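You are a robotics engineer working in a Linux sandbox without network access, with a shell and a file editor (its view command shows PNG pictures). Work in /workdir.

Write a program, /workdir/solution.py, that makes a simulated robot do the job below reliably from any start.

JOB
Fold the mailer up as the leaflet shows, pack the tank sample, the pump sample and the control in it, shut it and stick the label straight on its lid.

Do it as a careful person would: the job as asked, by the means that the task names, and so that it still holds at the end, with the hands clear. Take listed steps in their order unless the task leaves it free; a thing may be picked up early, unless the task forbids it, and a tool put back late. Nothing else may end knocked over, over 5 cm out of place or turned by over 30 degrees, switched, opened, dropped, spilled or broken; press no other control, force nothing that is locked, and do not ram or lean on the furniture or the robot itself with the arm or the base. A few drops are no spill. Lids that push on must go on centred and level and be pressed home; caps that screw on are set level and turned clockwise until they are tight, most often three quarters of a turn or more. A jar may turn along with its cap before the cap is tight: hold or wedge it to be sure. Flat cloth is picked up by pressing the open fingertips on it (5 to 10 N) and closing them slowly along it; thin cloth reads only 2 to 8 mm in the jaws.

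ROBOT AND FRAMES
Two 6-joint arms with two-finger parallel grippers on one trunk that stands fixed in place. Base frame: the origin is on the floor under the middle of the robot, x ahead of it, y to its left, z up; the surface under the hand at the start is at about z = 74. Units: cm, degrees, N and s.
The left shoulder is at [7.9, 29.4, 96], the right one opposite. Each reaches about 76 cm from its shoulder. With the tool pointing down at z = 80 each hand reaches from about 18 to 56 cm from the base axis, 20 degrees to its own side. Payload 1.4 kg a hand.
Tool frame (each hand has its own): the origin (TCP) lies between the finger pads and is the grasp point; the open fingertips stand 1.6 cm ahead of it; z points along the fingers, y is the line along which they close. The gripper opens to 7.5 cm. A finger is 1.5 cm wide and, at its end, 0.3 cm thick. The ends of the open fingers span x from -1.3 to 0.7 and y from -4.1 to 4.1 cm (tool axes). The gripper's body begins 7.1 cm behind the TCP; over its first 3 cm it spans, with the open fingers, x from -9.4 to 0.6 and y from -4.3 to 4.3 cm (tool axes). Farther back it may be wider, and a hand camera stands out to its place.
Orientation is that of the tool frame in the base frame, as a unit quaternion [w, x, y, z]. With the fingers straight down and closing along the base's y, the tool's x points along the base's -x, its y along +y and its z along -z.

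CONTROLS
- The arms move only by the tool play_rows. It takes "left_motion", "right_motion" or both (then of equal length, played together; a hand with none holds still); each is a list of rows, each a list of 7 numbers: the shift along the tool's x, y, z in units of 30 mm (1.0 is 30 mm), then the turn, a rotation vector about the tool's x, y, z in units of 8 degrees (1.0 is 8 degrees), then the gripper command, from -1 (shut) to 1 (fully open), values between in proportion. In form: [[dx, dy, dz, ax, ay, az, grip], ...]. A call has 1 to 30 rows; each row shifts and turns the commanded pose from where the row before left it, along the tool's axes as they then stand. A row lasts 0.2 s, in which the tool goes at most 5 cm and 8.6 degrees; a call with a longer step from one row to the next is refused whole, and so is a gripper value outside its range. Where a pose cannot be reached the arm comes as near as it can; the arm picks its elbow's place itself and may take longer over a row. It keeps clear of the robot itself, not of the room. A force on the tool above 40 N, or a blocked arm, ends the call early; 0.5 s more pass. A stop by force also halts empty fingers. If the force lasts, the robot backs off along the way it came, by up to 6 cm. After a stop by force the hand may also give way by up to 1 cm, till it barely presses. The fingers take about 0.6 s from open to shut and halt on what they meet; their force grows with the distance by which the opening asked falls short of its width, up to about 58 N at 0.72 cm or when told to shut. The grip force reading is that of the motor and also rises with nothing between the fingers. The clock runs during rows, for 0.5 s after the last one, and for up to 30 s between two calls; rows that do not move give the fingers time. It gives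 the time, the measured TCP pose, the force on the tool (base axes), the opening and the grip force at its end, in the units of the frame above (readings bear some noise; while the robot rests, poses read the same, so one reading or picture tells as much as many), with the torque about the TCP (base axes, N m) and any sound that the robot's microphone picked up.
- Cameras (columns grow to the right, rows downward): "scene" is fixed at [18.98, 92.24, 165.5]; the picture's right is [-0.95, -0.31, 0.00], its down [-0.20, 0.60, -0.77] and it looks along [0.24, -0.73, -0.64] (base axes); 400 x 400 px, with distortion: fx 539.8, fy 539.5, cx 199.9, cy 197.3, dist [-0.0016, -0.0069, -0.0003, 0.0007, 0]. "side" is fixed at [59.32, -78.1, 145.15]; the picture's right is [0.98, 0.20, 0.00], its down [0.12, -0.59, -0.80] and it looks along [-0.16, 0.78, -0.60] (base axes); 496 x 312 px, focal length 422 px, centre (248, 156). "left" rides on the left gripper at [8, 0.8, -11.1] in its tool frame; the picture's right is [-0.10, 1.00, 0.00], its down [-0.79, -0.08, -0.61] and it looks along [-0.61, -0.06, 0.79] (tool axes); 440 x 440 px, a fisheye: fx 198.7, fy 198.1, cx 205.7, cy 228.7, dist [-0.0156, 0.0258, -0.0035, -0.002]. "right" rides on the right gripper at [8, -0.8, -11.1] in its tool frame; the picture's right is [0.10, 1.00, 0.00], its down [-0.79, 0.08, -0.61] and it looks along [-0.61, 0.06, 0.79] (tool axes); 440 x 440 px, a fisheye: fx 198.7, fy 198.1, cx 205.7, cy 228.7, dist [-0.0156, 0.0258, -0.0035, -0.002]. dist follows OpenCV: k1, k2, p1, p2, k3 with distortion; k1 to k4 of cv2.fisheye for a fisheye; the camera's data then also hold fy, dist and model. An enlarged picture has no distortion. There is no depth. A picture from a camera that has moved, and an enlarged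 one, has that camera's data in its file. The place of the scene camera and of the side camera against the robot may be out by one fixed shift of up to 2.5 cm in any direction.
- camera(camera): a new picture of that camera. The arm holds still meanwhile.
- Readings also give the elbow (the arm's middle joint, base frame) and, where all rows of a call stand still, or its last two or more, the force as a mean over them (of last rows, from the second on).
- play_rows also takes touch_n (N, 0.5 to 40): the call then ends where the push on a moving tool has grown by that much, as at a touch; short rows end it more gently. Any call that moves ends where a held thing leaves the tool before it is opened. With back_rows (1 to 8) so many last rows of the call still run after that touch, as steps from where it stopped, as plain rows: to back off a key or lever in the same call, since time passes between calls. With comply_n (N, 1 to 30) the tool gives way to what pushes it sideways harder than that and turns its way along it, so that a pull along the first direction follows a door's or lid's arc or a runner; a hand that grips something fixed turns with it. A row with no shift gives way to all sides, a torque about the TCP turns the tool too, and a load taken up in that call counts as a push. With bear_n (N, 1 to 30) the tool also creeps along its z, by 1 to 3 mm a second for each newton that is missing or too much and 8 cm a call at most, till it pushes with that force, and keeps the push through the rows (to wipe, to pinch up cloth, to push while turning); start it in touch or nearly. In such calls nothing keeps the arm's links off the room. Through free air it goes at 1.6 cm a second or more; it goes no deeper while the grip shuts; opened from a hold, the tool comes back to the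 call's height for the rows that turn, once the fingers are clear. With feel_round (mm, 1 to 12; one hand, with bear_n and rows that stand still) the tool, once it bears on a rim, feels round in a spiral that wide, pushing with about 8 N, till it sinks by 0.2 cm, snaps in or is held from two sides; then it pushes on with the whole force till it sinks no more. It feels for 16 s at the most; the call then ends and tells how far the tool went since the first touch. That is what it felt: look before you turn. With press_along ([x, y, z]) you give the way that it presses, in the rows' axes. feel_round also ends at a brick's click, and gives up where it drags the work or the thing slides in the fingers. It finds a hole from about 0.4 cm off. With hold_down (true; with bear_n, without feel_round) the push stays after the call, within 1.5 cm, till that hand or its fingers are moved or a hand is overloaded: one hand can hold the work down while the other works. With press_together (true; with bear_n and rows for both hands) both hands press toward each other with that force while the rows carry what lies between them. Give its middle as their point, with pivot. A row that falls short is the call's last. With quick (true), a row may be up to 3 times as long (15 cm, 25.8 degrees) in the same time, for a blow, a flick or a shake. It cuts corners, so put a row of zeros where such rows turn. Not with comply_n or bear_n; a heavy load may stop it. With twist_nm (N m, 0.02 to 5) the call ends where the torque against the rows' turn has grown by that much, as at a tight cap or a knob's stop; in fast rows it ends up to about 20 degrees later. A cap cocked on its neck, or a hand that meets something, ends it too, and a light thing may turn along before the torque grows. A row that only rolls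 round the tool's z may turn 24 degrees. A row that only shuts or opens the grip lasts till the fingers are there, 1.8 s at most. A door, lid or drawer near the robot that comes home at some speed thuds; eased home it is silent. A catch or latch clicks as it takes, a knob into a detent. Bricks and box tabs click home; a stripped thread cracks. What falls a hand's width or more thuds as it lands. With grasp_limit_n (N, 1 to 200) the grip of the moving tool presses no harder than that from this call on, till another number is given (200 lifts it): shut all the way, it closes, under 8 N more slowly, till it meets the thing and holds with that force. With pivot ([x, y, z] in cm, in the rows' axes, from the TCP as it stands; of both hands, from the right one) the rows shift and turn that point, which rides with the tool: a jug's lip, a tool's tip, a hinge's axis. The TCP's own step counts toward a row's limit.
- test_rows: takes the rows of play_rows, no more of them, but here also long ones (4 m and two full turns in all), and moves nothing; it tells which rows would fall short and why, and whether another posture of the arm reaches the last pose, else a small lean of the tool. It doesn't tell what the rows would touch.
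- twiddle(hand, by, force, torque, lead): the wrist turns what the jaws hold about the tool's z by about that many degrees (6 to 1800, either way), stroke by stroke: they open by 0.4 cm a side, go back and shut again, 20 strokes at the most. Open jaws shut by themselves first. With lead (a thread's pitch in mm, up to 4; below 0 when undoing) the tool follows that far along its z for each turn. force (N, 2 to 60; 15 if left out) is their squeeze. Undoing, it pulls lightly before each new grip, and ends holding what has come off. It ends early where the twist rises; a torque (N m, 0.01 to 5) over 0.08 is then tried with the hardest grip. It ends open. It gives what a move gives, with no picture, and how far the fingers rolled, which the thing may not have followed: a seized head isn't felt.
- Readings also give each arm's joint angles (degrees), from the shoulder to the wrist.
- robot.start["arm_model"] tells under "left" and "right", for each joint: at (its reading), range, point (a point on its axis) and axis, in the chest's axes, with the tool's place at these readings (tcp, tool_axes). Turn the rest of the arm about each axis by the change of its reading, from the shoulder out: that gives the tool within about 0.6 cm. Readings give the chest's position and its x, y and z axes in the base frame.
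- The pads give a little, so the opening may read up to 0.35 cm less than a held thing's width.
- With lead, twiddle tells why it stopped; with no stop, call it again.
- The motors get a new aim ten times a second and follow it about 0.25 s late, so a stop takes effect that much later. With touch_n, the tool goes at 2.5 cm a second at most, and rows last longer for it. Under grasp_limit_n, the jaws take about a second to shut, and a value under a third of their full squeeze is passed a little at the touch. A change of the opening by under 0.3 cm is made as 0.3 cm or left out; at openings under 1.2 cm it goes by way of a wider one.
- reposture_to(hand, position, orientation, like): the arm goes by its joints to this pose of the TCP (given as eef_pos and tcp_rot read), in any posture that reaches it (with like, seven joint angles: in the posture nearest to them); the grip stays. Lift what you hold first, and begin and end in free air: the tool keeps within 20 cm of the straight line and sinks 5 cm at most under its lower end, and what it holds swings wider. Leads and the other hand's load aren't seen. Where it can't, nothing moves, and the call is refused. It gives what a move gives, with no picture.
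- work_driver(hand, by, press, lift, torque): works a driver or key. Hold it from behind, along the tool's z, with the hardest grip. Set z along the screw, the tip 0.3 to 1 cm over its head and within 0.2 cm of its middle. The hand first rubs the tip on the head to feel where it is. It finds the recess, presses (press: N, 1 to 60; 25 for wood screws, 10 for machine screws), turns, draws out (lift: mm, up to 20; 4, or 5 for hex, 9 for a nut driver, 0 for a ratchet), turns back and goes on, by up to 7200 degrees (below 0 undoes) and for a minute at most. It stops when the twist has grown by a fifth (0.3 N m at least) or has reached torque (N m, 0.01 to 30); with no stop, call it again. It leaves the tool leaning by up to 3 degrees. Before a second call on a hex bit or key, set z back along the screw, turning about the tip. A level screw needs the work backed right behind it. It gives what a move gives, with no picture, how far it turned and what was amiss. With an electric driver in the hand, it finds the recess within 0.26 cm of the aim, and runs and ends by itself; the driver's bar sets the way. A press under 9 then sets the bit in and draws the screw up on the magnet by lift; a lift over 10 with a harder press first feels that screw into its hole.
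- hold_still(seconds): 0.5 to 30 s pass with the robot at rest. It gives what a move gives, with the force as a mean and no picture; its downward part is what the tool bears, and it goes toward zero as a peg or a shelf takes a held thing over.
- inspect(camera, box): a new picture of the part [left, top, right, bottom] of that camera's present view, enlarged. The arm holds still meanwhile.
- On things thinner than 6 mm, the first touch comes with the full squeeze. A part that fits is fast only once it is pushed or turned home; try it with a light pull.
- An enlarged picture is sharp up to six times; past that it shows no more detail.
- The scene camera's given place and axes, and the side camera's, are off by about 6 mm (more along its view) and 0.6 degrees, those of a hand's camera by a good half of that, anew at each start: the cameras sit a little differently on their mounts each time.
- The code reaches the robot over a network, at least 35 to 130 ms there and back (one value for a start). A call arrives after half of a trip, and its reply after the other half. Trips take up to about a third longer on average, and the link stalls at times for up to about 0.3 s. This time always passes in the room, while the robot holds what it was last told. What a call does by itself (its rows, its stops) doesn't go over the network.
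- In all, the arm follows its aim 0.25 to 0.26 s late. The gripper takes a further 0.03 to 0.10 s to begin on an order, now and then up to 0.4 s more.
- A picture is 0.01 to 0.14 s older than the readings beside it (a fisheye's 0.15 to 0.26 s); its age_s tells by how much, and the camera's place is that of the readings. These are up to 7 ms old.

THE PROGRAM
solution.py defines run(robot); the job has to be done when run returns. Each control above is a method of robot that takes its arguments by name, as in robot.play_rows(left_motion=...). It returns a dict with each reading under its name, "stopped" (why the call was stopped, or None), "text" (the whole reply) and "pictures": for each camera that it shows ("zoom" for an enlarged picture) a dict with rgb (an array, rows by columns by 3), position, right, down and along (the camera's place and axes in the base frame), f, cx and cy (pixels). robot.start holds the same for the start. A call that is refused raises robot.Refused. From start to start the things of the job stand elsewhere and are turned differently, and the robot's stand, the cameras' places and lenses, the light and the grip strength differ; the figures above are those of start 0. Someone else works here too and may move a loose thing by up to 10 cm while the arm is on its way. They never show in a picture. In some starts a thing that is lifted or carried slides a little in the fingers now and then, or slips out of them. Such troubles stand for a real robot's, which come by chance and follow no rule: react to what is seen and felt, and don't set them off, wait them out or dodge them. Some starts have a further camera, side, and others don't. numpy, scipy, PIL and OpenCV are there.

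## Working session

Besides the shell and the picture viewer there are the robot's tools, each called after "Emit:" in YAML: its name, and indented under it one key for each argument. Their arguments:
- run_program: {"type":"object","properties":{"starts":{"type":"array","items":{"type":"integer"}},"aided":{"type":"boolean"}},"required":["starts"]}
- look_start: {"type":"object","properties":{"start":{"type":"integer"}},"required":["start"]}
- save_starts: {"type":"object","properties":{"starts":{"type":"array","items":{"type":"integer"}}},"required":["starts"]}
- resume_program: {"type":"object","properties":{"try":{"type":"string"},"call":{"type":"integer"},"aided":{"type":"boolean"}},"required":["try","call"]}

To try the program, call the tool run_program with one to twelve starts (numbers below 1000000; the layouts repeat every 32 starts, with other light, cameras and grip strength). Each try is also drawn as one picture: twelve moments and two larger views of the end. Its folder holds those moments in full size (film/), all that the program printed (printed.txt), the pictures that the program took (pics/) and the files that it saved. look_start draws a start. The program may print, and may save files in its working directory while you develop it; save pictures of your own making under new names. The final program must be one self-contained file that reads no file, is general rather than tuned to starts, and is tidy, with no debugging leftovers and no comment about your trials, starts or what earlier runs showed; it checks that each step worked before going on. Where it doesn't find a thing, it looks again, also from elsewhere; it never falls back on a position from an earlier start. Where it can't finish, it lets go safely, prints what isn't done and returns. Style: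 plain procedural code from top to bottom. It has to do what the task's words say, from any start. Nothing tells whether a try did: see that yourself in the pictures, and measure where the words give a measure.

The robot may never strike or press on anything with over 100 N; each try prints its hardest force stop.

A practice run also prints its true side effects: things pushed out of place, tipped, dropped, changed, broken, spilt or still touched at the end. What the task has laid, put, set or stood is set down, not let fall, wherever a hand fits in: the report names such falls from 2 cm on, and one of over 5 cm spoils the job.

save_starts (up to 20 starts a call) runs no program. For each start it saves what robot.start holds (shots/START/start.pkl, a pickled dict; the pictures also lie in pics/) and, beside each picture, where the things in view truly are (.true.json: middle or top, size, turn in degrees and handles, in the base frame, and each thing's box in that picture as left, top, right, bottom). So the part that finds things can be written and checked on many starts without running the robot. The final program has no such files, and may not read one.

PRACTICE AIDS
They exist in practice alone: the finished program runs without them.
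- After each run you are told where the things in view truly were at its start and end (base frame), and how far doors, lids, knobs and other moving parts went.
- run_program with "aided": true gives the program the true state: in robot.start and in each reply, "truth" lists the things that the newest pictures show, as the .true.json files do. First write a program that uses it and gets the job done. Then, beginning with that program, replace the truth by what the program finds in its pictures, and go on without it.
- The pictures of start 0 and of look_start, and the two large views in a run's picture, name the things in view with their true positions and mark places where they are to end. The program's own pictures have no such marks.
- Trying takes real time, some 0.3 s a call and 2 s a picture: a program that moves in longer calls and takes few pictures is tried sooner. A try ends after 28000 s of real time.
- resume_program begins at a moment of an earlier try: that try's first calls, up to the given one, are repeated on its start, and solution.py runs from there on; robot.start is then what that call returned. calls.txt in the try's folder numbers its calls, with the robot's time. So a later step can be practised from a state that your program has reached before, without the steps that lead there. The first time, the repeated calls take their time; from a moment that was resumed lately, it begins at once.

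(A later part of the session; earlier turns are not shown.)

```bash
cd /workdir; ls; wc -l src/*.py dev.py; cat src/a_core.py
```

```text
__pycache__
calan.py
calan2.py
calan3.py
dev.py
ex.py
fing.py
fitcoll.py
kin.py
lib.py
mont.py
old_dev.py
pics
pics.sh
planB.py
planC.py
planD.py
runs
shots
solution.py
src
st
st_a.pkl
start0
t.py
t_find.py
t_top.py
v
vis.py
  325 src/a_core.py
  235 src/b_cam.py
   70 src/c_survey.py
   60 src/d_mailer.py
  271 src/e_fold.py
  153 dev.py
 1114 total
"""Fold a roll-end mailer, pack three sample jars in it, shut it and label it."""
import cv2
import numpy as np
from scipy.ndimage import map_coordinates
from scipy.optimize import least_squares
from scipy.spatial.transform import Rotation

HANDS = ('left', 'right')
SIDE = {'left': 1, 'right': -1}
OTHER = {'left': 'right', 'right': 'left'}
TABLE = 74.0
UP = np.array([0.0, 0.0, 1.0])
JOINTS = [0, 1, 3, 4, 5, 6]
STIFFNESS = np.array([80, 80, 80, 17, 12, 12])
OPEN, SHUT = 7.5, 0.08

# All that the program knows: readings, commanded poses, calibration and the mailer's state.
K = {}


class Trouble(Exception):
    """A step that cannot be finished."""


# ---------------------------------------------------------------- geometry

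def vec(*v):
    return np.array(v, float)


def unit(v):
    v = np.asarray(v, float)
    return v / np.linalg.norm(v)


def cross(a, b):
    return np.array([a[1] * b[2] - a[2] * b[1], a[2] * b[0] - a[0] * b[2], a[0] * b[1] - a[1] * b[0]])


def turn(v):
    """Rotation matrix of a rotation vector."""
    return cv2.Rodrigues(np.asarray(v, float))[0]


def spin(axis, degrees):
    return turn(unit(axis) * np.radians(degrees))


def rotvec(R):
    v = vec(R[2, 1] - R[1, 2], R[0, 2] - R[2, 0], R[1, 0] - R[0, 1]) / 2
    s, c = np.linalg.norm(v), (np.trace(R) - 1) / 2
    if c < -0.9:
        return Rotation.from_matrix(R).as_rotvec()
    return v if s < 1e-9 else v * np.arctan2(s, c) / s


def angle_between(A, B):
    return np.degrees(np.linalg.norm(rotvec(A.T @ B)))


def wrap(degrees):
    return (degrees + 180) % 360 - 180


def sin(degrees):
    return np.sin(np.radians(degrees))


def cos(degrees):
    return np.cos(np.radians(degrees))


def tool(fingers, camera_side):
    """Tool axes from the way the fingers point and the side that the hand camera is on."""
    z = unit(fingers)
    x = unit(np.asarray(camera_side, float) - z * np.dot(camera_side, z))
    return np.column_stack([x, cross(z, x), z])


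# ---------------------------------------------------------------- arm model

def read_arm(model, chest):
    u, _, v = np.linalg.svd(np.array(model['tool_axes']).T)
    return dict(at=np.radians(model['at'])[JOINTS], range=np.radians(model['range'])[JOINTS],
                point=np.array(model['point'])[JOINTS] + chest, axis=[unit(model['axis'][j]) for j in JOINTS],
                tcp=np.array(model['tcp']) + chest, axes=u @ v)


def forward(hand, q):
    """Nominal tool pose for joint angles, with each joint's point and axis."""
    arm = K['arm'][hand]
    R, t = np.eye(3), np.zeros(3)
    points, axes = np.empty((6, 3)), np.empty((6, 3))
    for j in range(6):
        p, a = arm['point'][j], arm['axis'][j]
        points[j], axes[j] = R @ p + t, R @ a
        Q = turn(a * (q[j] - arm['at'][j]))
        t = t + R @ (p - Q @ p)
        R = R @ Q
    return R @ arm['tcp'] + t, R @ arm['axes'], points, axes


def inverse(hand, p, R, q):
    """Joint angles for a nominal pose, and by how much (cm) they miss it."""
    limits = K['arm'][hand]['range']
    for _ in range(40):
        a, A, points, axes = forward(hand, q)
        error = np.r_[p - a, 15 * rotvec(R @ A.T)]
        if np.linalg.norm(error) < 0.02:
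            break
        J = np.vstack([np.cross(axes, a - points).T, 15 * axes.T])
        step = np.linalg.solve(J.T @ J + 0.3 * np.eye(6), J.T @ error)
        new = np.clip(q + step * min(1, 0.4 / np.abs(step).max()), limits[:, 0], limits[:, 1])
        if np.abs(new - q).max() < 1e-4:
            break
        q = new
    return q, np.linalg.norm(error)


# An arm's error: joint offsets, shift and turn of its mount, give of the joints under their
# own weight, shift and turn of the hand camera. These are the values to expect and their spread.
ERROR_MEAN = np.r_[np.zeros(6), 0, 0, 0, 0, -0.018, 0, np.radians([0, 0.05, 0.1, 0.3, 0.15, 0]), np.zeros(6)]
ERROR_SPREAD = np.r_[np.radians([0.6, 0.9, 1.2, 4.5, 2.5, 2.5]), 1.2, 0.6, 0.4, 0.006, 0.012, 0.004,
                     np.radians([0.001, 0.05, 0.15, 0.2, 0.2, 0.001]), 0.35, 0.35, 0.4, 0.006, 0.006, 0.006]


def weight_torques(points, axes, p, R):
    masses = ((1.2, (points[1] + points[2]) / 2), (0.9, (points[2] + points[3]) / 2),
              (0.45, (points[3] + points[4]) / 2), (0.4, points[5]), (0.7, p + R @ vec(-4, 0, -10)))
    torques = np.zeros(6)
    for j in range(1, 6):
        arm = sum(m * (c - points[j]) for m, c in masses[j - 1:])
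        torques[j] = 0.0981 * (arm[0] * axes[j][1] - arm[1] * axes[j][0])
    return torques


def true_pose(hand, p, R, q, error=None):
    """Where the tool truly is when it reads (p, R) at joint angles q."""
    e = K['error'][hand] if error is None else error
    a, A, points, axes = forward(hand, q)
    b, B, _, _ = forward(hand, q + e[:6] + e[12:18] * weight_torques(points, axes, a, A))
    mount, foot = turn(e[9:12]), K['arm'][hand]['point'][0]
    return foot + e[6:9] + mount @ (b + p - a - foot), mount @ B @ A.T @ R


def reading_for(hand, p, R, q):
    """The reading at which the tool truly is at (p, R), with its joint angles and their miss."""
    a, A, _, _ = forward(hand, q)
    for _ in range(4):
        b, B = true_pose(hand, a, A, q)
        if np.linalg.norm(p - b) + 0.25 * angle_between(B, R) < 0.03:
            return a, A, q, 0.0
        a, A = a + p - b, R @ B.T @ A
        q, miss = inverse(hand, a, A, q)
    return a, A, q, miss


def reading(hand):
    r = K['last']
    w, x, y, z = r[hand + '_tcp_rot']
    return (np.array(r[hand + '_eef_pos'], float), Rotation.from_quat([x, y, z, w]).as_matrix(),
            np.radians(r[hand + '_joint angles'])[JOINTS])


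def where(hand):
    return true_pose(hand, *reading(hand))


def width(hand):
    return K['last'][hand + '_width']


def posture(hand, p, R):
    """Joint angles at which the tool truly is at a pose, and by how much they miss it."""
    foot = K['arm'][hand]['point'][0]
    start = np.radians([-SIDE[hand] * np.degrees(np.arctan2(p[1] - foot[1], p[0] - foot[0])), 35, 100, 30, 90, 0])
    return reading_for(hand, p, R, start)[2:]


def slack(hand, p, R):
    """Degrees that the joints have left at a pose; below 0 if it is out of reach."""
    q, miss = posture(hand, p, R)
    if miss > 0.1:
        return -10 * miss
    limits = K['arm'][hand]['range']
    room = np.degrees(np.minimum(q - limits[:, 0], limits[:, 1] - q))
    return (room - [0, 0, 12, 0, 8, 0]).min()


# ---------------------------------------------------------------- moving

def call(name, **arguments):
    reply = getattr(K['robot'], name)(**arguments)
    if 't' in reply:
        K['last'] = {key: value for key, value in reply.items() if key != 'pictures'}
    return reply


def begin(robot):
    start = robot.start
    K.clear()
    K.update(robot=robot, last=start, command={}, goal={}, push={}, trim={}, folds={}, contact={hand: vec(0, 0, 1.6) for hand in HANDS}, opening={hand: OPEN for hand in HANDS},
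             arm={hand: read_arm(start['arm_model'][hand], np.array(start['chest position'])) for hand in HANDS},
             error={hand: ERROR_MEAN.copy() for hand in HANDS},
             pose=None, lie=0, lies={}, sights=[], tips={}, mount={}, fixed={})
    for hand in HANDS:
        resume_from_reading(hand)


def resume_from_reading(hand):
    K['command'][hand] = reading(hand)
    K['goal'][hand] = where(hand)
    K['push'][hand], K['trim'][hand] = np.zeros(6), np.zeros(3)


def give(hand, q, push):
    """The shift and turn by which the soft arm has to be sent beyond a pose to push there with a force and a moment."""
    p, R, points, axes = forward(hand, q)
    bend = (np.cross(axes, p + R @ K['contact'][hand] - points) @ push[:3] / 100 + axes @ push[3:]) / STIFFNESS
    return np.r_[bend @ np.cross(axes, p - points), bend @ axes]


def play(paths, speed=4.0, turning=8.0, rest=0, push=None, **options):
    """Move hands together through equally many true poses (p, R, opening or None); speeds are per row.

    A hand's push (N) is built up on the way to the first pose and stays. Returns whether all rows ran as asked."""
    hands = list(paths)
    rows, marks = {hand: [] for hand in hands}, {hand: [] for hand in hands}
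    goal, command, opening = dict(K['goal']), dict(K['command']), dict(K['opening'])
    pushed = dict(K['push'])
    push = dict(pushed, **{hand: np.r_[force, np.zeros(6)][:6] for hand, force in (push or {}).items()})

    def add_row(hand, p, R, force):
        a, A, q = command[hand]
        b, B, q, _ = reading_for(hand, p + K['trim'][hand], R, q)
        beyond = give(hand, q, force)
        shift, twist = A.T @ (b + beyond[:3] - a), np.degrees(rotvec(A.T @ turn(beyond[3:]) @ B))
        part = min(1, 4.95 / max(np.linalg.norm(shift), 1e-6), 8.55 / max(np.linalg.norm(twist), 1e-6))
        command[hand] = a + A @ shift * part, A @ turn(np.radians(twist) * part), q
        grip = float(np.clip(opening[hand] / OPEN * 2 - 1, -1, 1))
        rows[hand].append([*(shift * part / 3).tolist(), *(twist * part / 8).tolist(), grip])
        marks[hand].append((command[hand], (p, R), opening[hand], force))

    for stops in zip(*paths.values()):
        count = 1
        for hand, (p, R, _) in zip(hands, stops):
            count = max(count, np.linalg.norm(p - goal[hand][0]) / speed, angle_between(goal[hand][1], R) / turning,
                        np.linalg.norm(push[hand] - pushed[hand]) / 5)
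        count = int(np.ceil(count - 1e-6))
        for hand, (p, R, wide) in zip(hands, stops):
            a, A = goal[hand]
            opening[hand] = opening[hand] if wide is None else wide
            for f in np.arange(1, count + 1) / count:
                K['trim'][hand] = K['trim'][hand] * np.exp(-np.linalg.norm(p - a) / count / 8)
                add_row(hand, a + (p - a) * f, A @ turn(rotvec(A.T @ R) * f), pushed[hand] + (push[hand] - pushed[hand]) * f)
            goal[hand], pushed[hand] = (p, R), push[hand]
    for hand in hands:
        rows[hand] += [[0.0] * 6 + rows[hand][-1][6:]] * rest
        marks[hand] += marks[hand][-1:] * rest
    total = len(rows[hands[0]])
    for first in range(0, total, 30):
        reply = call('play_rows', **{hand + '_motion': rows[hand][first:first + 30] for hand in hands}, **options)
        cut = bool(reply['stopped']) or 'out of reach' in reply['text']
        for hand in hands:
            K['command'][hand], K['goal'][hand], K['opening'][hand], K['push'][hand] = marks[hand][min(first + 30, total) - 1]
            if cut or 'bear_n' in options:
                resume_from_reading(hand)
        if cut:
            return False
    return True


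def follow(hand, stops, push=None, **options):
    return play({hand: stops}, push=None if push is None else {hand: push}, **options)


def move(hand, p, R=None, opening=None, **options):
    return follow(hand, [(p, K['goal'][hand][1] if R is None else R, opening)], **options)


def shift(hand, by, **options):
    return move(hand, K['goal'][hand][0] + by, **options)


def set_jaws(hand, opening, rest=2, **options):
    return move(hand, K['goal'][hand][0], None, opening, rest=rest, **options)


def by_joints(hand, stop):
    """Stops that lead to a stop with all joints turning evenly."""
    a, (b, _) = K['command'][hand][2], posture(hand, *stop[:2])
    postures = np.linspace(a, b, int(np.abs(b - a).max() / 0.15) + 2)[1:-1]
    return [(*true_pose(hand, *forward(hand, q)[:2], q), stop[2]) for q in postures] + [stop]


def realign(hand):
    """After a stop only the robot knows the commanded pose. Set it anew, with the hand in free air."""
    p, R, _ = K['command'][hand]
    x, y, z, w = Rotation.from_matrix(R).as_quat().tolist()
    try:
        call('reposture_to', hand=hand, position=p.tolist(), orientation=[w, x, y, z], like=K['last'][hand + '_joint angles'])
    except K['robot'].Refused:
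        resume_from_reading(hand)


def settle(hand):
    """Take out what the joints' friction has left between a free hand and its goal, for the moves nearby."""
    miss = K['goal'][hand][0] - where(hand)[0]
    if np.linalg.norm(miss) < 0.8:
        K['trim'][hand] = K['trim'][hand] + miss


def lag(hand):
    """The shift and turn from where a hand is to its goal."""
    (p, R), (a, A) = K['goal'][hand], where(hand)
    return np.r_[p - a, rotvec(R @ A.T)]


def needed_push(hand, most):
    """The push that would bring a loaded hand to its goal, up to a force."""
    soft = np.column_stack([give(hand, K['command'][hand][2], load) for load in np.eye(6)])
    scale = vec(1, 1, 1, 0.05, 0.05, 0.05)
    A = soft * scale / scale[:, None]
    push = K['push'][hand] + scale * np.linalg.solve(A.T @ A + 1e-4 * np.eye(6), A.T @ (lag(hand) / scale))
    return push * min(1, most / np.linalg.norm(push[:3]))
```

```bash
cd /workdir; cat src/d_mailer.py src/e_fold.py
```

```text
# ---------------------------------------------------------------- the mailer's panels

def both_sides(half):
    return half + [(-x, y) for x, y in half[::-1]]


# Each panel on the flat blank: what it hangs on, a point of its crease, the way outward from it, and its outline.
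PANELS = {'base': (None, (0, 0), (0, 0), both_sides([(8.79, -5.15), (8.79, 5.15)])),
          'front': ('base', (0, -5.15), (0, -1), both_sides([(8.5, -10.87), (8.5, -5.15)])),
          'back': ('base', (0, 5.15), (0, 1), both_sides([(8.5, 5.15), (8.5, 10.95)])),
          'lid': ('back', (0, 10.95), (0, 1), both_sides([(7.7, 10.95), (7.7, 20.9)])),
          'tuck': ('lid', (0, 20.9), (0, 1), both_sides([(7.27, 20.9), (7.27, 23.7), (7.1, 24.55), (6.62, 25.28),
                                                         (5.9, 25.76), (5.07, 25.93)]))}
for side_name, s_ in (('right', 1), ('left', -1)):
    for name_, parent_, hinge_, outline_ in (
            ('front ear', 'front', (8.48, -8), [(8.48, -10.7), (10.67, -10.53), (13.2, -9.07), (13.2, -5.78), (8.48, -5.45)]),
            ('back ear', 'back', (8.48, 8), [(8.48, 5.45), (13.2, 5.78), (13.2, 9.07), (10.67, 10.53), (8.48, 10.7)]),
            ('outer', 'base', (8.79, 0), [(8.79, -5.25), (14.6, -5.25), (14.6, 5.25), (8.79, 5.25)]),
            ('top', side_name + ' outer', (14.6, 0), [(14.6, -4.9), (15.24, -4.85), (15.24, 4.85), (14.6, 4.9)]),
            ('inner', side_name + ' top', (15.24, 0), [(15.24, -4.82), (20.88, -4.53), (20.88, 4.53), (15.24, 4.82)]),
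            ('wing', 'lid', (7.64, 16), [(7.64, 11.2), (8.9, 11.45), (9.95, 12.1), (11.0, 13.1), (11.9, 14.25),
                                         (12.6, 15.35), (12.6, 18.41), (7.64, 20.25)])):
        PANELS[side_name + ' ' + name_] = (parent_, (s_ * hinge_[0], hinge_[1]), (s_, 0), [(s_ * x, y) for x, y in outline_][::s_])
ACROSS = {'right': 1, 'left': -1}
SPRING = 20


def panel_frame(name, folds=None, base=None):
    """Origin and axes that take a point of the flat blank (z from the card's middle) to where it is on a panel."""
    parent, hinge, outward, _ = PANELS[name]
    if parent is None:
        origin, axes = frame_of(K['pose']) if base is None else base
        return origin + axes[:, 2] * CARD / 2, axes
    origin, axes = panel_frame(parent, folds, base)
    angle = folds[name] if folds and name in folds else K['folds'].get(name, 0.0)
    fold, hinge = spin((outward[1], -outward[0], 0), angle), vec(*hinge, 0)
    return origin + axes @ (hinge - fold @ hinge), axes @ fold


def on_panel(name, x, y, z=0.0, folds=None, base=None):
    origin, axes = panel_frame(name, folds, base)
    return origin + axes @ vec(x, y, z)


def place(x, y, z):
    """A point given in the mailer's frame."""
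    origin, axes = frame_of(K['pose'])
    return origin + axes @ vec(x, y, z)


def way(x, y, z):
    """A direction given in the mailer's frame."""
    return frame_of(K['pose'])[1] @ vec(x, y, z)


def tip_at(point, R, opening=SHUT, finger=0, depth=1.6):
    """The stop at which a fingertip (finger 1 or -1 by its side along the tool's y, 0 for the middle) is at a point."""
    return point - R @ vec(0, finger * opening / 2, depth), R, opening


# ---------------------------------------------------------------- folding

# Rows for which a crease is kept folded, so that it takes its set.
DWELL = 24


def lerp(a, b, count):
    return [tuple(np.add(a, np.subtract(b, a) * k / count)) for k in range(1, count + 1)]


def pry_front_wall(hand):
    """One fingertip pins the base, the other one takes the wall's edge and lifts it by rocking the hand."""
    start, x = K['folds'].get('front', 0.0), 3.5 * ACROSS[hand]
    inset = min(2.0, 7.1 - 5.72 * cos(start))
    pin = place(x, inset - 5.15, CARD)

    def rocked(degrees):
        return tool(way(0, -sin(degrees - 2.3), -cos(degrees - 2.3)), way(ACROSS[hand], 0, 0))

    def edge(fold):
        return vec(inset + 5.72 * cos(fold), 5.72 * sin(fold))

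    def bearing(fold):
        return np.degrees(np.arctan2(*edge(fold)[::-1]))

    finger = 1 if rocked(0)[:, 1] @ way(0, 1, 0) > 0 else -1
    follow(hand, [tip_at(pin + 5 * UP, rocked(0), OPEN, finger), tip_at(pin + 1.5 * UP, rocked(0), OPEN, finger)])
    follow(hand, [tip_at(pin + 0.7 * UP, rocked(0), OPEN, finger)], speed=0.4)
    settle(hand)
    K['contact'][hand] = vec(0, finger * (1.5 if start < 4 else 3.5), 1.6)
    follow(hand, [tip_at(pin, rocked(0), OPEN, finger)] * 2, speed=0.4, push=-16 * UP)
    follow(hand, [(*tip_at(pin, rocked(0), edge(start)[0], finger)[:2], 0)], grasp_limit_n=12, rest=1)
    K['contact'][hand] = vec(0, finger * 3.3, 1.6)
    stops = []
    for fold in np.linspace(start, start + (24 if start < 4 else 46), 7)[1:]:
        rock = bearing(fold) - bearing(start)
        stops.append((*tip_at(pin, rocked(rock), edge(fold) @ vec(cos(rock), sin(rock)), finger)[:2], 0))
    sh('shut',hand,finger)
    follow(hand, stops, push=-26 * UP, turning=4)
    sh('rocked',hand,finger);angles()
    follow(hand, [tip_at(pin, rocked(rock), width(hand), finger)], push=-3 * UP, grasp_limit_n=200)
    follow(hand, [tip_at(pin + 0.3 * UP, rocked(rock), OPEN, finger), tip_at(pin + 8 * UP, rocked(rock / 2), OPEN, finger)], push=0)
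    K['contact'][hand] = vec(0, 0, 1.6)


def wall_grip(hand, x, fold, lean=0.0, opening=0, height=4.0, base=None):
    """The stop at which a hand holds the front wall from above, leaning outward."""
    origin, axes = panel_frame('front', {'front': fold}, base)
    side = ACROSS[hand]
    return origin + axes @ vec(x, -5.15 - height, 0), axes @ tool((-side * sin(lean), cos(lean), 0), (side, 0, 0)), opening


def leaning(hand, outward, forward=0.0, camera=(0, -1, 0)):
    """Tool axes with the hand leaning out to its own side and the fingers pointing toward the lid by so many degrees."""
    return tool(way(-ACROSS[hand] * np.tan(np.radians(outward)), np.tan(np.radians(forward)), -1), way(*camera))


def hold_down(hand, x, y, R, force=18):
    spot = place(x, y, CARD)
    follow(hand, [tip_at(spot + 8 * UP, R), tip_at(spot + UP, R)])
    follow(hand, [tip_at(spot, R)], speed=0.5)
    shift(hand, 0, push=-force * UP)


def let_up(hand, height=9):
    shift(hand, 0.3 * UP, push=0)
    shift(hand, height * UP)


def take_wall(hand, x, lean, fold):
    """Take the front wall by its faces, from above."""
    p, R, _ = wall_grip(hand, x, fold, lean, height=3.6)
    up = panel_frame('front', {'front': fold})[1] @ vec(0, -1, 0)
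    follow(hand, [(p + 4.5 * up + 5 * UP, R, 3.5), (p + 4.5 * up, R, 3.5)])
    follow(hand, [(p + 0.5 * up, R, 3.5)], speed=1.5)
    settle(hand)
    follow(hand, [(p, R, 3.5), (p, R, 0)], rest=2)
    K['held'] = (x, lean)


def holding(hand, base, fold):
    """The stop at which the hand on the front wall has the mailer's base at a frame."""
    return wall_grip(hand, K['held'][0], fold, K['held'][1], 0, 3.6, base)


def aloft(pose, height, roll, pitch=0.0):
    """The base's frame when it is lifted, rolled left side up and pitched about its front crease."""
    origin, axes = frame_of(pose)
    rolled = axes @ spin((0, 1, 0), roll)
    pitched = rolled @ spin((1, 0, 0), pitch)
    return origin + height * UP + (rolled - pitched) @ vec(0, -5.15, 0), pitched


def back_grip(fold, base, opening=0, out=0.0):
    """The stop at which the left hand has the back wall's corner between its fingers, from the side."""
    origin, axes = panel_frame('back', {'back': fold}, base)
    R = axes @ tool((cos(28), -sin(28), 0), (0, -1, 0))
    return origin + axes @ vec(-9.2, 10, 0) - out * R[:, 2], R, opening


def side_tool(hand, lean, tilt=21.0, base=None):
    """Tool axes with the jaws closing across the mailer, the hand leaning out to its own side and toward the front."""
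    axes = frame_of(K['pose'])[1] if base is None else base[1]
    return axes @ tool((-ACROSS[hand] * sin(lean) * cos(tilt), sin(tilt), -cos(lean) * cos(tilt)), (0, -1, 0))


def rolled(hand, degrees):
    """The base's frame with the hand's side lifted. The other side rests on its wall, or on the ends of its ears."""
    origin, axes = frame_of(K['pose'])
    reach = 8.94 if K['folds'].get(OTHER[hand] + ' outer', 0) > 45 else 13.5
    edge, lifted = vec(-reach * ACROSS[hand], 0, 0), axes @ spin((0, -ACROSS[hand], 0), degrees)
    return origin + (axes - lifted) @ edge, lifted


def side_stop(hand, roll, outer, over, a, b, lean=None, opening=None, gap=0.0):
    """The stop at which the fingertips lie on the inner and the outer side wall, a and b from the strip between them."""
    side, base = ACROSS[hand], rolled(hand, roll)
    folds = {hand + ' outer': outer, hand + ' top': over / 2, hand + ' inner': over / 2}
    upper = on_panel(hand + ' inner', side * (15.24 + a), 0, -CARD / 2 - gap, folds, base)
    chord = (upper - on_panel(hand + ' outer', side * (14.6 - b), 0, -CARD / 2, folds, base)) @ base[1]
    lean = np.degrees(np.arctan2(chord[2], -side * chord[0])) if lean is None else lean
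    R = side_tool(hand, lean, np.interp(over, (20, 110), (21, 33)), base)
    finger = 1 if R[:, 1] @ base[1] @ vec(-side * cos(lean), 0, sin(lean)) > 0 else -1
    return tip_at(upper, R, np.linalg.norm(chord) if opening is None else opening, finger)


def upright_tool(hand, outward, forward=0.0):
    """Tool axes with the jaws closing from front to back and the camera on the hand's own side."""
    return leaning(hand, outward, forward, (ACROSS[hand], 0, 0))


def raise_walls(site):
    """Tip the blank up by its front wall, take the back wall from the side, and fold both walls well over."""
    def both(x, yaw, front, pitch, back, roll, height, opening=0, out=0):
        base = aloft(site + (x, 0, yaw), height, roll, pitch)
        return holding('right', base, front), back_grip(back, base, opening, out)

    def together(steps, **options):
        stops = [both(*step) for step in steps]
        assert play({'right': [s[0] for s in stops], 'left': [s[1] for s in stops]}, **options)

    take_wall('right', 5, 20, K['folds']['front'] + 8)
    tipped, creased = (-3, 28, 68, 0, 0, 25, 6.4), (-2, 15, 142, 46, 12, 14, 4.6)
    nearly, down = (0, 0, 92, 0, 55, 6, 1.4), (0, 0, 88, 0, 76, 0, 0)
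    assert follow('right', [holding('right', None, 68)] + [both(-3, 28, 68, 0, 0, roll, height)[0] for roll, height in ((0, 0.5), (2, 2), (12, 4.3), (25, 6.4))], speed=1.5, turning=4, rest=1)
    settle('right')
    shift('right', 0)
    K['pose'] = site + (-1, 0, 10);st('rolled')
    p, R, _ = both(*tipped, 5, 7)[1]
    assert follow('left', by_joints('left', (p + 10 * UP, R, 5)) + [(p, R, 5)])
    together([(*tipped, 5, 0)], speed=2)
    together([(*tipped, 0, 0)], rest=2);st('clamped',False)
    assert width('left') > 0.1
    together(lerp(tipped, creased, 6), speed=2, turning=6, rest=DWELL);look('right');st('creased',False)
    together(lerp(creased, nearly, 4) + lerp(nearly, down, 2), speed=2, turning=6, rest=1)
    K['pose'], base = site, frame_of(site)
    p, R, _ = both(*down)[0]
    follow('right', [(p, R, 3), (p, R, 3), (p - 6 * R[:, 2], R, 3), (p - 6 * R[:, 2] + way(14, 0, 3), R, 3)])
    assert follow('left', [back_grip(fold, base) for fold in (95, 115, 130, 140)], push=5 * way(0, -0.5, -1), turning=6, rest=DWELL);look('right');st('over',False)
    follow('left', [back_grip(fold, base) for fold in (120, 100, 88)], push=0, turning=6)
    follow('left', [back_grip(88, base, 4), back_grip(88, base, 4), back_grip(88, base, 4, 8)])


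# Points on the lower part of the shut fingers, in the tool frame.
SHUT_FINGERS = np.array([(x, y * side, 1.6 - up) for up in np.arange(0, 4.1, 0.25) for side in (1, -1)
                         for x, y in ((0.65, 0.2 + 0.186 * up + 0.24 * max(up - 2.85, 0)), (-0.55 - 0.86 * up, 0.2 + 0.07 * up))])


def touching(name, x, y, R, folds):
    """The stop at which the shut fingers, with their tip over a point of a panel, just touch the panel's outside."""
    origin, axes = panel_frame(name, folds)
    p = tip_at(origin + axes @ vec(x, y, 0), R)[0]
    points = (p + SHUT_FINGERS @ R.T - origin) @ axes
    outline = np.float32(PANELS[name][3])
    depth = max(z for u, v, z in points if cv2.pointPolygonTest(outline, (u, v), False) >= 0)
    return p - (depth + CARD / 2) * axes[:, 2], R, SHUT


def fold_ear(hand, wall, most=156):
    """Sweep an ear round with the shut fingers till it lies near its wall, and hold it there a moment."""
    name, side = f'{hand} {wall} ear', ACROSS[hand]

    def stop(fold, standing):
        if wall == 'front':
            return touching(name, side * 11.7, -8.2, upright_tool(hand, 31, 5), {name: fold})
        return touching(name, side * 11.9, 7.4, side_tool(hand, 45, np.interp(fold, (30, 120), (6, 28))), {name: fold, wall: standing})

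    start, standing = K['folds'].get(name, 0) - 25, K['folds']['back']
    p, R, _ = stop(start, standing)
    assert follow(hand, by_joints(hand, (p - 6 * R[:, 2] + 2 * UP, R, SHUT)) + [(p - 4 * R[:, 2], R, SHUT), (p, R, SHUT)], speed=3)
    for a, b in ((start, 70), (70, 125), (125, most)):
        stops = [stop(fold, np.interp(fold, (40, 150), (standing, 63))) for fold in np.linspace(a, b, 6)[1:]]
        assert follow(hand, stops, speed=1, rest=DWELL * (b == most), push=(1 + b / 100) * panel_frame(name, {name: b})[1][:, 2])
    look(hand);st('ear',False)
    p, R, _ = stop(62, 75)
    follow(hand, [stop(fold, np.interp(fold, (80, 150), (75, 63))) for fold in (135, 115, 95, 78, 62)], speed=1, push=0)
    follow(hand, [(p - 6 * R[:, 2], R, SHUT)])


def stand_back_wall():
    """Nudge the back wall upright from behind, and let it go gently."""
    def stop(fold, out=0.0):
        p, R, _ = back_grip(fold, frame_of(K['pose']), SHUT, out)
        return p + 0.4 * panel_frame('back', {'back': fold})[1] @ vec(0, 0, -1), R, SHUT

    start = K['folds']['back'] - 6
    p, R, _ = stop(start, 8)
    assert follow('left', by_joints('left', (p + 5 * UP, R, SHUT)) + [(p, R, SHUT), stop(start)])
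    follow('left', [stop(fold) for fold in np.linspace(start, 98, 5)[1:]], speed=0.8, turning=5, rest=5);look('left');st('stood',False)
    follow('left', [stop(fold) for fold in (92, 86, 80, 74)], speed=0.2)
    follow('left', [stop(74, 8)])


def raise_side(hand):
    """Roll the mailer, get a finger under the side's flat strip and fold it up."""
    other = OTHER[hand]

    def together(steps, **options):
        assert play({hand: [side_stop(hand, *step) for step in steps], other: [holding(other, rolled(hand, step[0]), 87) for step in steps]}, **options)

    p, R, _ = side_stop(hand, 15, 0, 0, 7.5, 0, 65, SHUT, 2.0)
    assert follow(hand, by_joints(hand, (p + 7 * UP, R, SHUT)))
    follow(other, [holding(other, rolled(hand, roll), 87) for roll in (5, 10, 15)], push=-1 * UP, turning=5, speed=1, rest=1)
    under, touch = (15, 0, 0, 3.2, 0, 65, SHUT, 2.0), (12, 20, 15, 3.2, 0, 62, SHUT, 0.2)
    half, level, up = (4, 55, 15, 3.3, 0, 55, SHUT, 0.2), (0, 70, 15, 3.5, 0, 55, SHUT, 0.2), (0, 90, 25, 3.5, 0, 55, SHUT, 0.2)
    follow(hand, [(p, R, SHUT)], speed=2);look(hand);st('lifted',False)
    follow(hand, [side_stop(hand, *under)], speed=2)
    together(lerp(under, touch, 2) + lerp(touch, half, 3) + [level], speed=1.5)
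    shift(other, 0, push=-12 * UP)
    follow(hand, [side_stop(hand, *step) for step in lerp(level, up, 3)], speed=1, push=3 * way(-ACROSS[hand], 0, 0), rest=10);look(hand);st('raised',False)
    follow(hand, [side_stop(hand, 0, fold, 10, 3.5, 0, 55, SHUT, 0.2) for fold in (75, 60, 45, 35)], speed=1.5, push=0)
    p, R, _ = side_stop(hand, 0, 35, 10, 4, 0, 55, 5, 1.2)
    follow(hand, [(p - 3 * R[:, 2], R, SHUT)])
    set_jaws(hand, 5);look(hand);st('rest',False)


def roll_over(hand):
    """Stand the side wall up, turn its inner half over with the upper finger and squeeze the two halves together."""
    side = ACROSS[hand]
    follow(hand, [side_stop(hand, 0, fold, 10, 4, 0, 55, 5, 0.2) for fold in np.linspace(35, 88, 5)], speed=1.5, push=2 * way(-side, 0, 0))
    for a, b in (((10, 55), (50, 52)), ((50, 52), (90, 45))):
        follow(hand, [side_stop(hand, 0, 90, over, 4, 0, lean, 5.4, 0.1) for over, lean in lerp(a, b, 3)], speed=1,
               push=5 * way(-side * cos(b[0]), 0, -sin(b[0])), rest=1);look(hand);st(str(b),False)
    for a, b in ((90, 125), (125, 155), (155, 180)):
        follow(hand, [side_stop(hand, 0, 90, over, 4, 3.8) for over in np.linspace(a, b, 4)[1:]], speed=1, turning=4,
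               push=-(3 + 4 * sin(b)) * UP, rest=1);look(hand);st(str(b),False)


def hold_front(hand):
    p, R, _ = wall_grip(hand, 6 * ACROSS[hand], 87, 30, 3.5, 13)
    assert follow(hand, by_joints(hand, (p, R, 3.5)))
    take_wall(hand, 6 * ACROSS[hand], 30, K['folds']['front'])
    assert width(hand) > 0.1
    follow(hand, [holding(hand, None, 87)], push=-12 * UP)


def let_go(hand):
    shift(hand, 0, push=0)
    set_jaws(hand, 3)
    shift(hand, -8 * K['goal'][hand][1][:, 2])
    shift(hand, way(ACROSS[hand] * 8, 0, 2))


def slide(hand, pose):
    """Slide the mailer to a pose by its front wall."""
    follow(hand, [holding(hand, None, 87)], push=0)
    assert follow(hand, [holding(hand, frame_of(pose), 87)], speed=2, turning=5)
    follow(hand, [holding(hand, frame_of(pose), 87)], push=-12 * UP, rest=1)
    K['pose'] = pose
```

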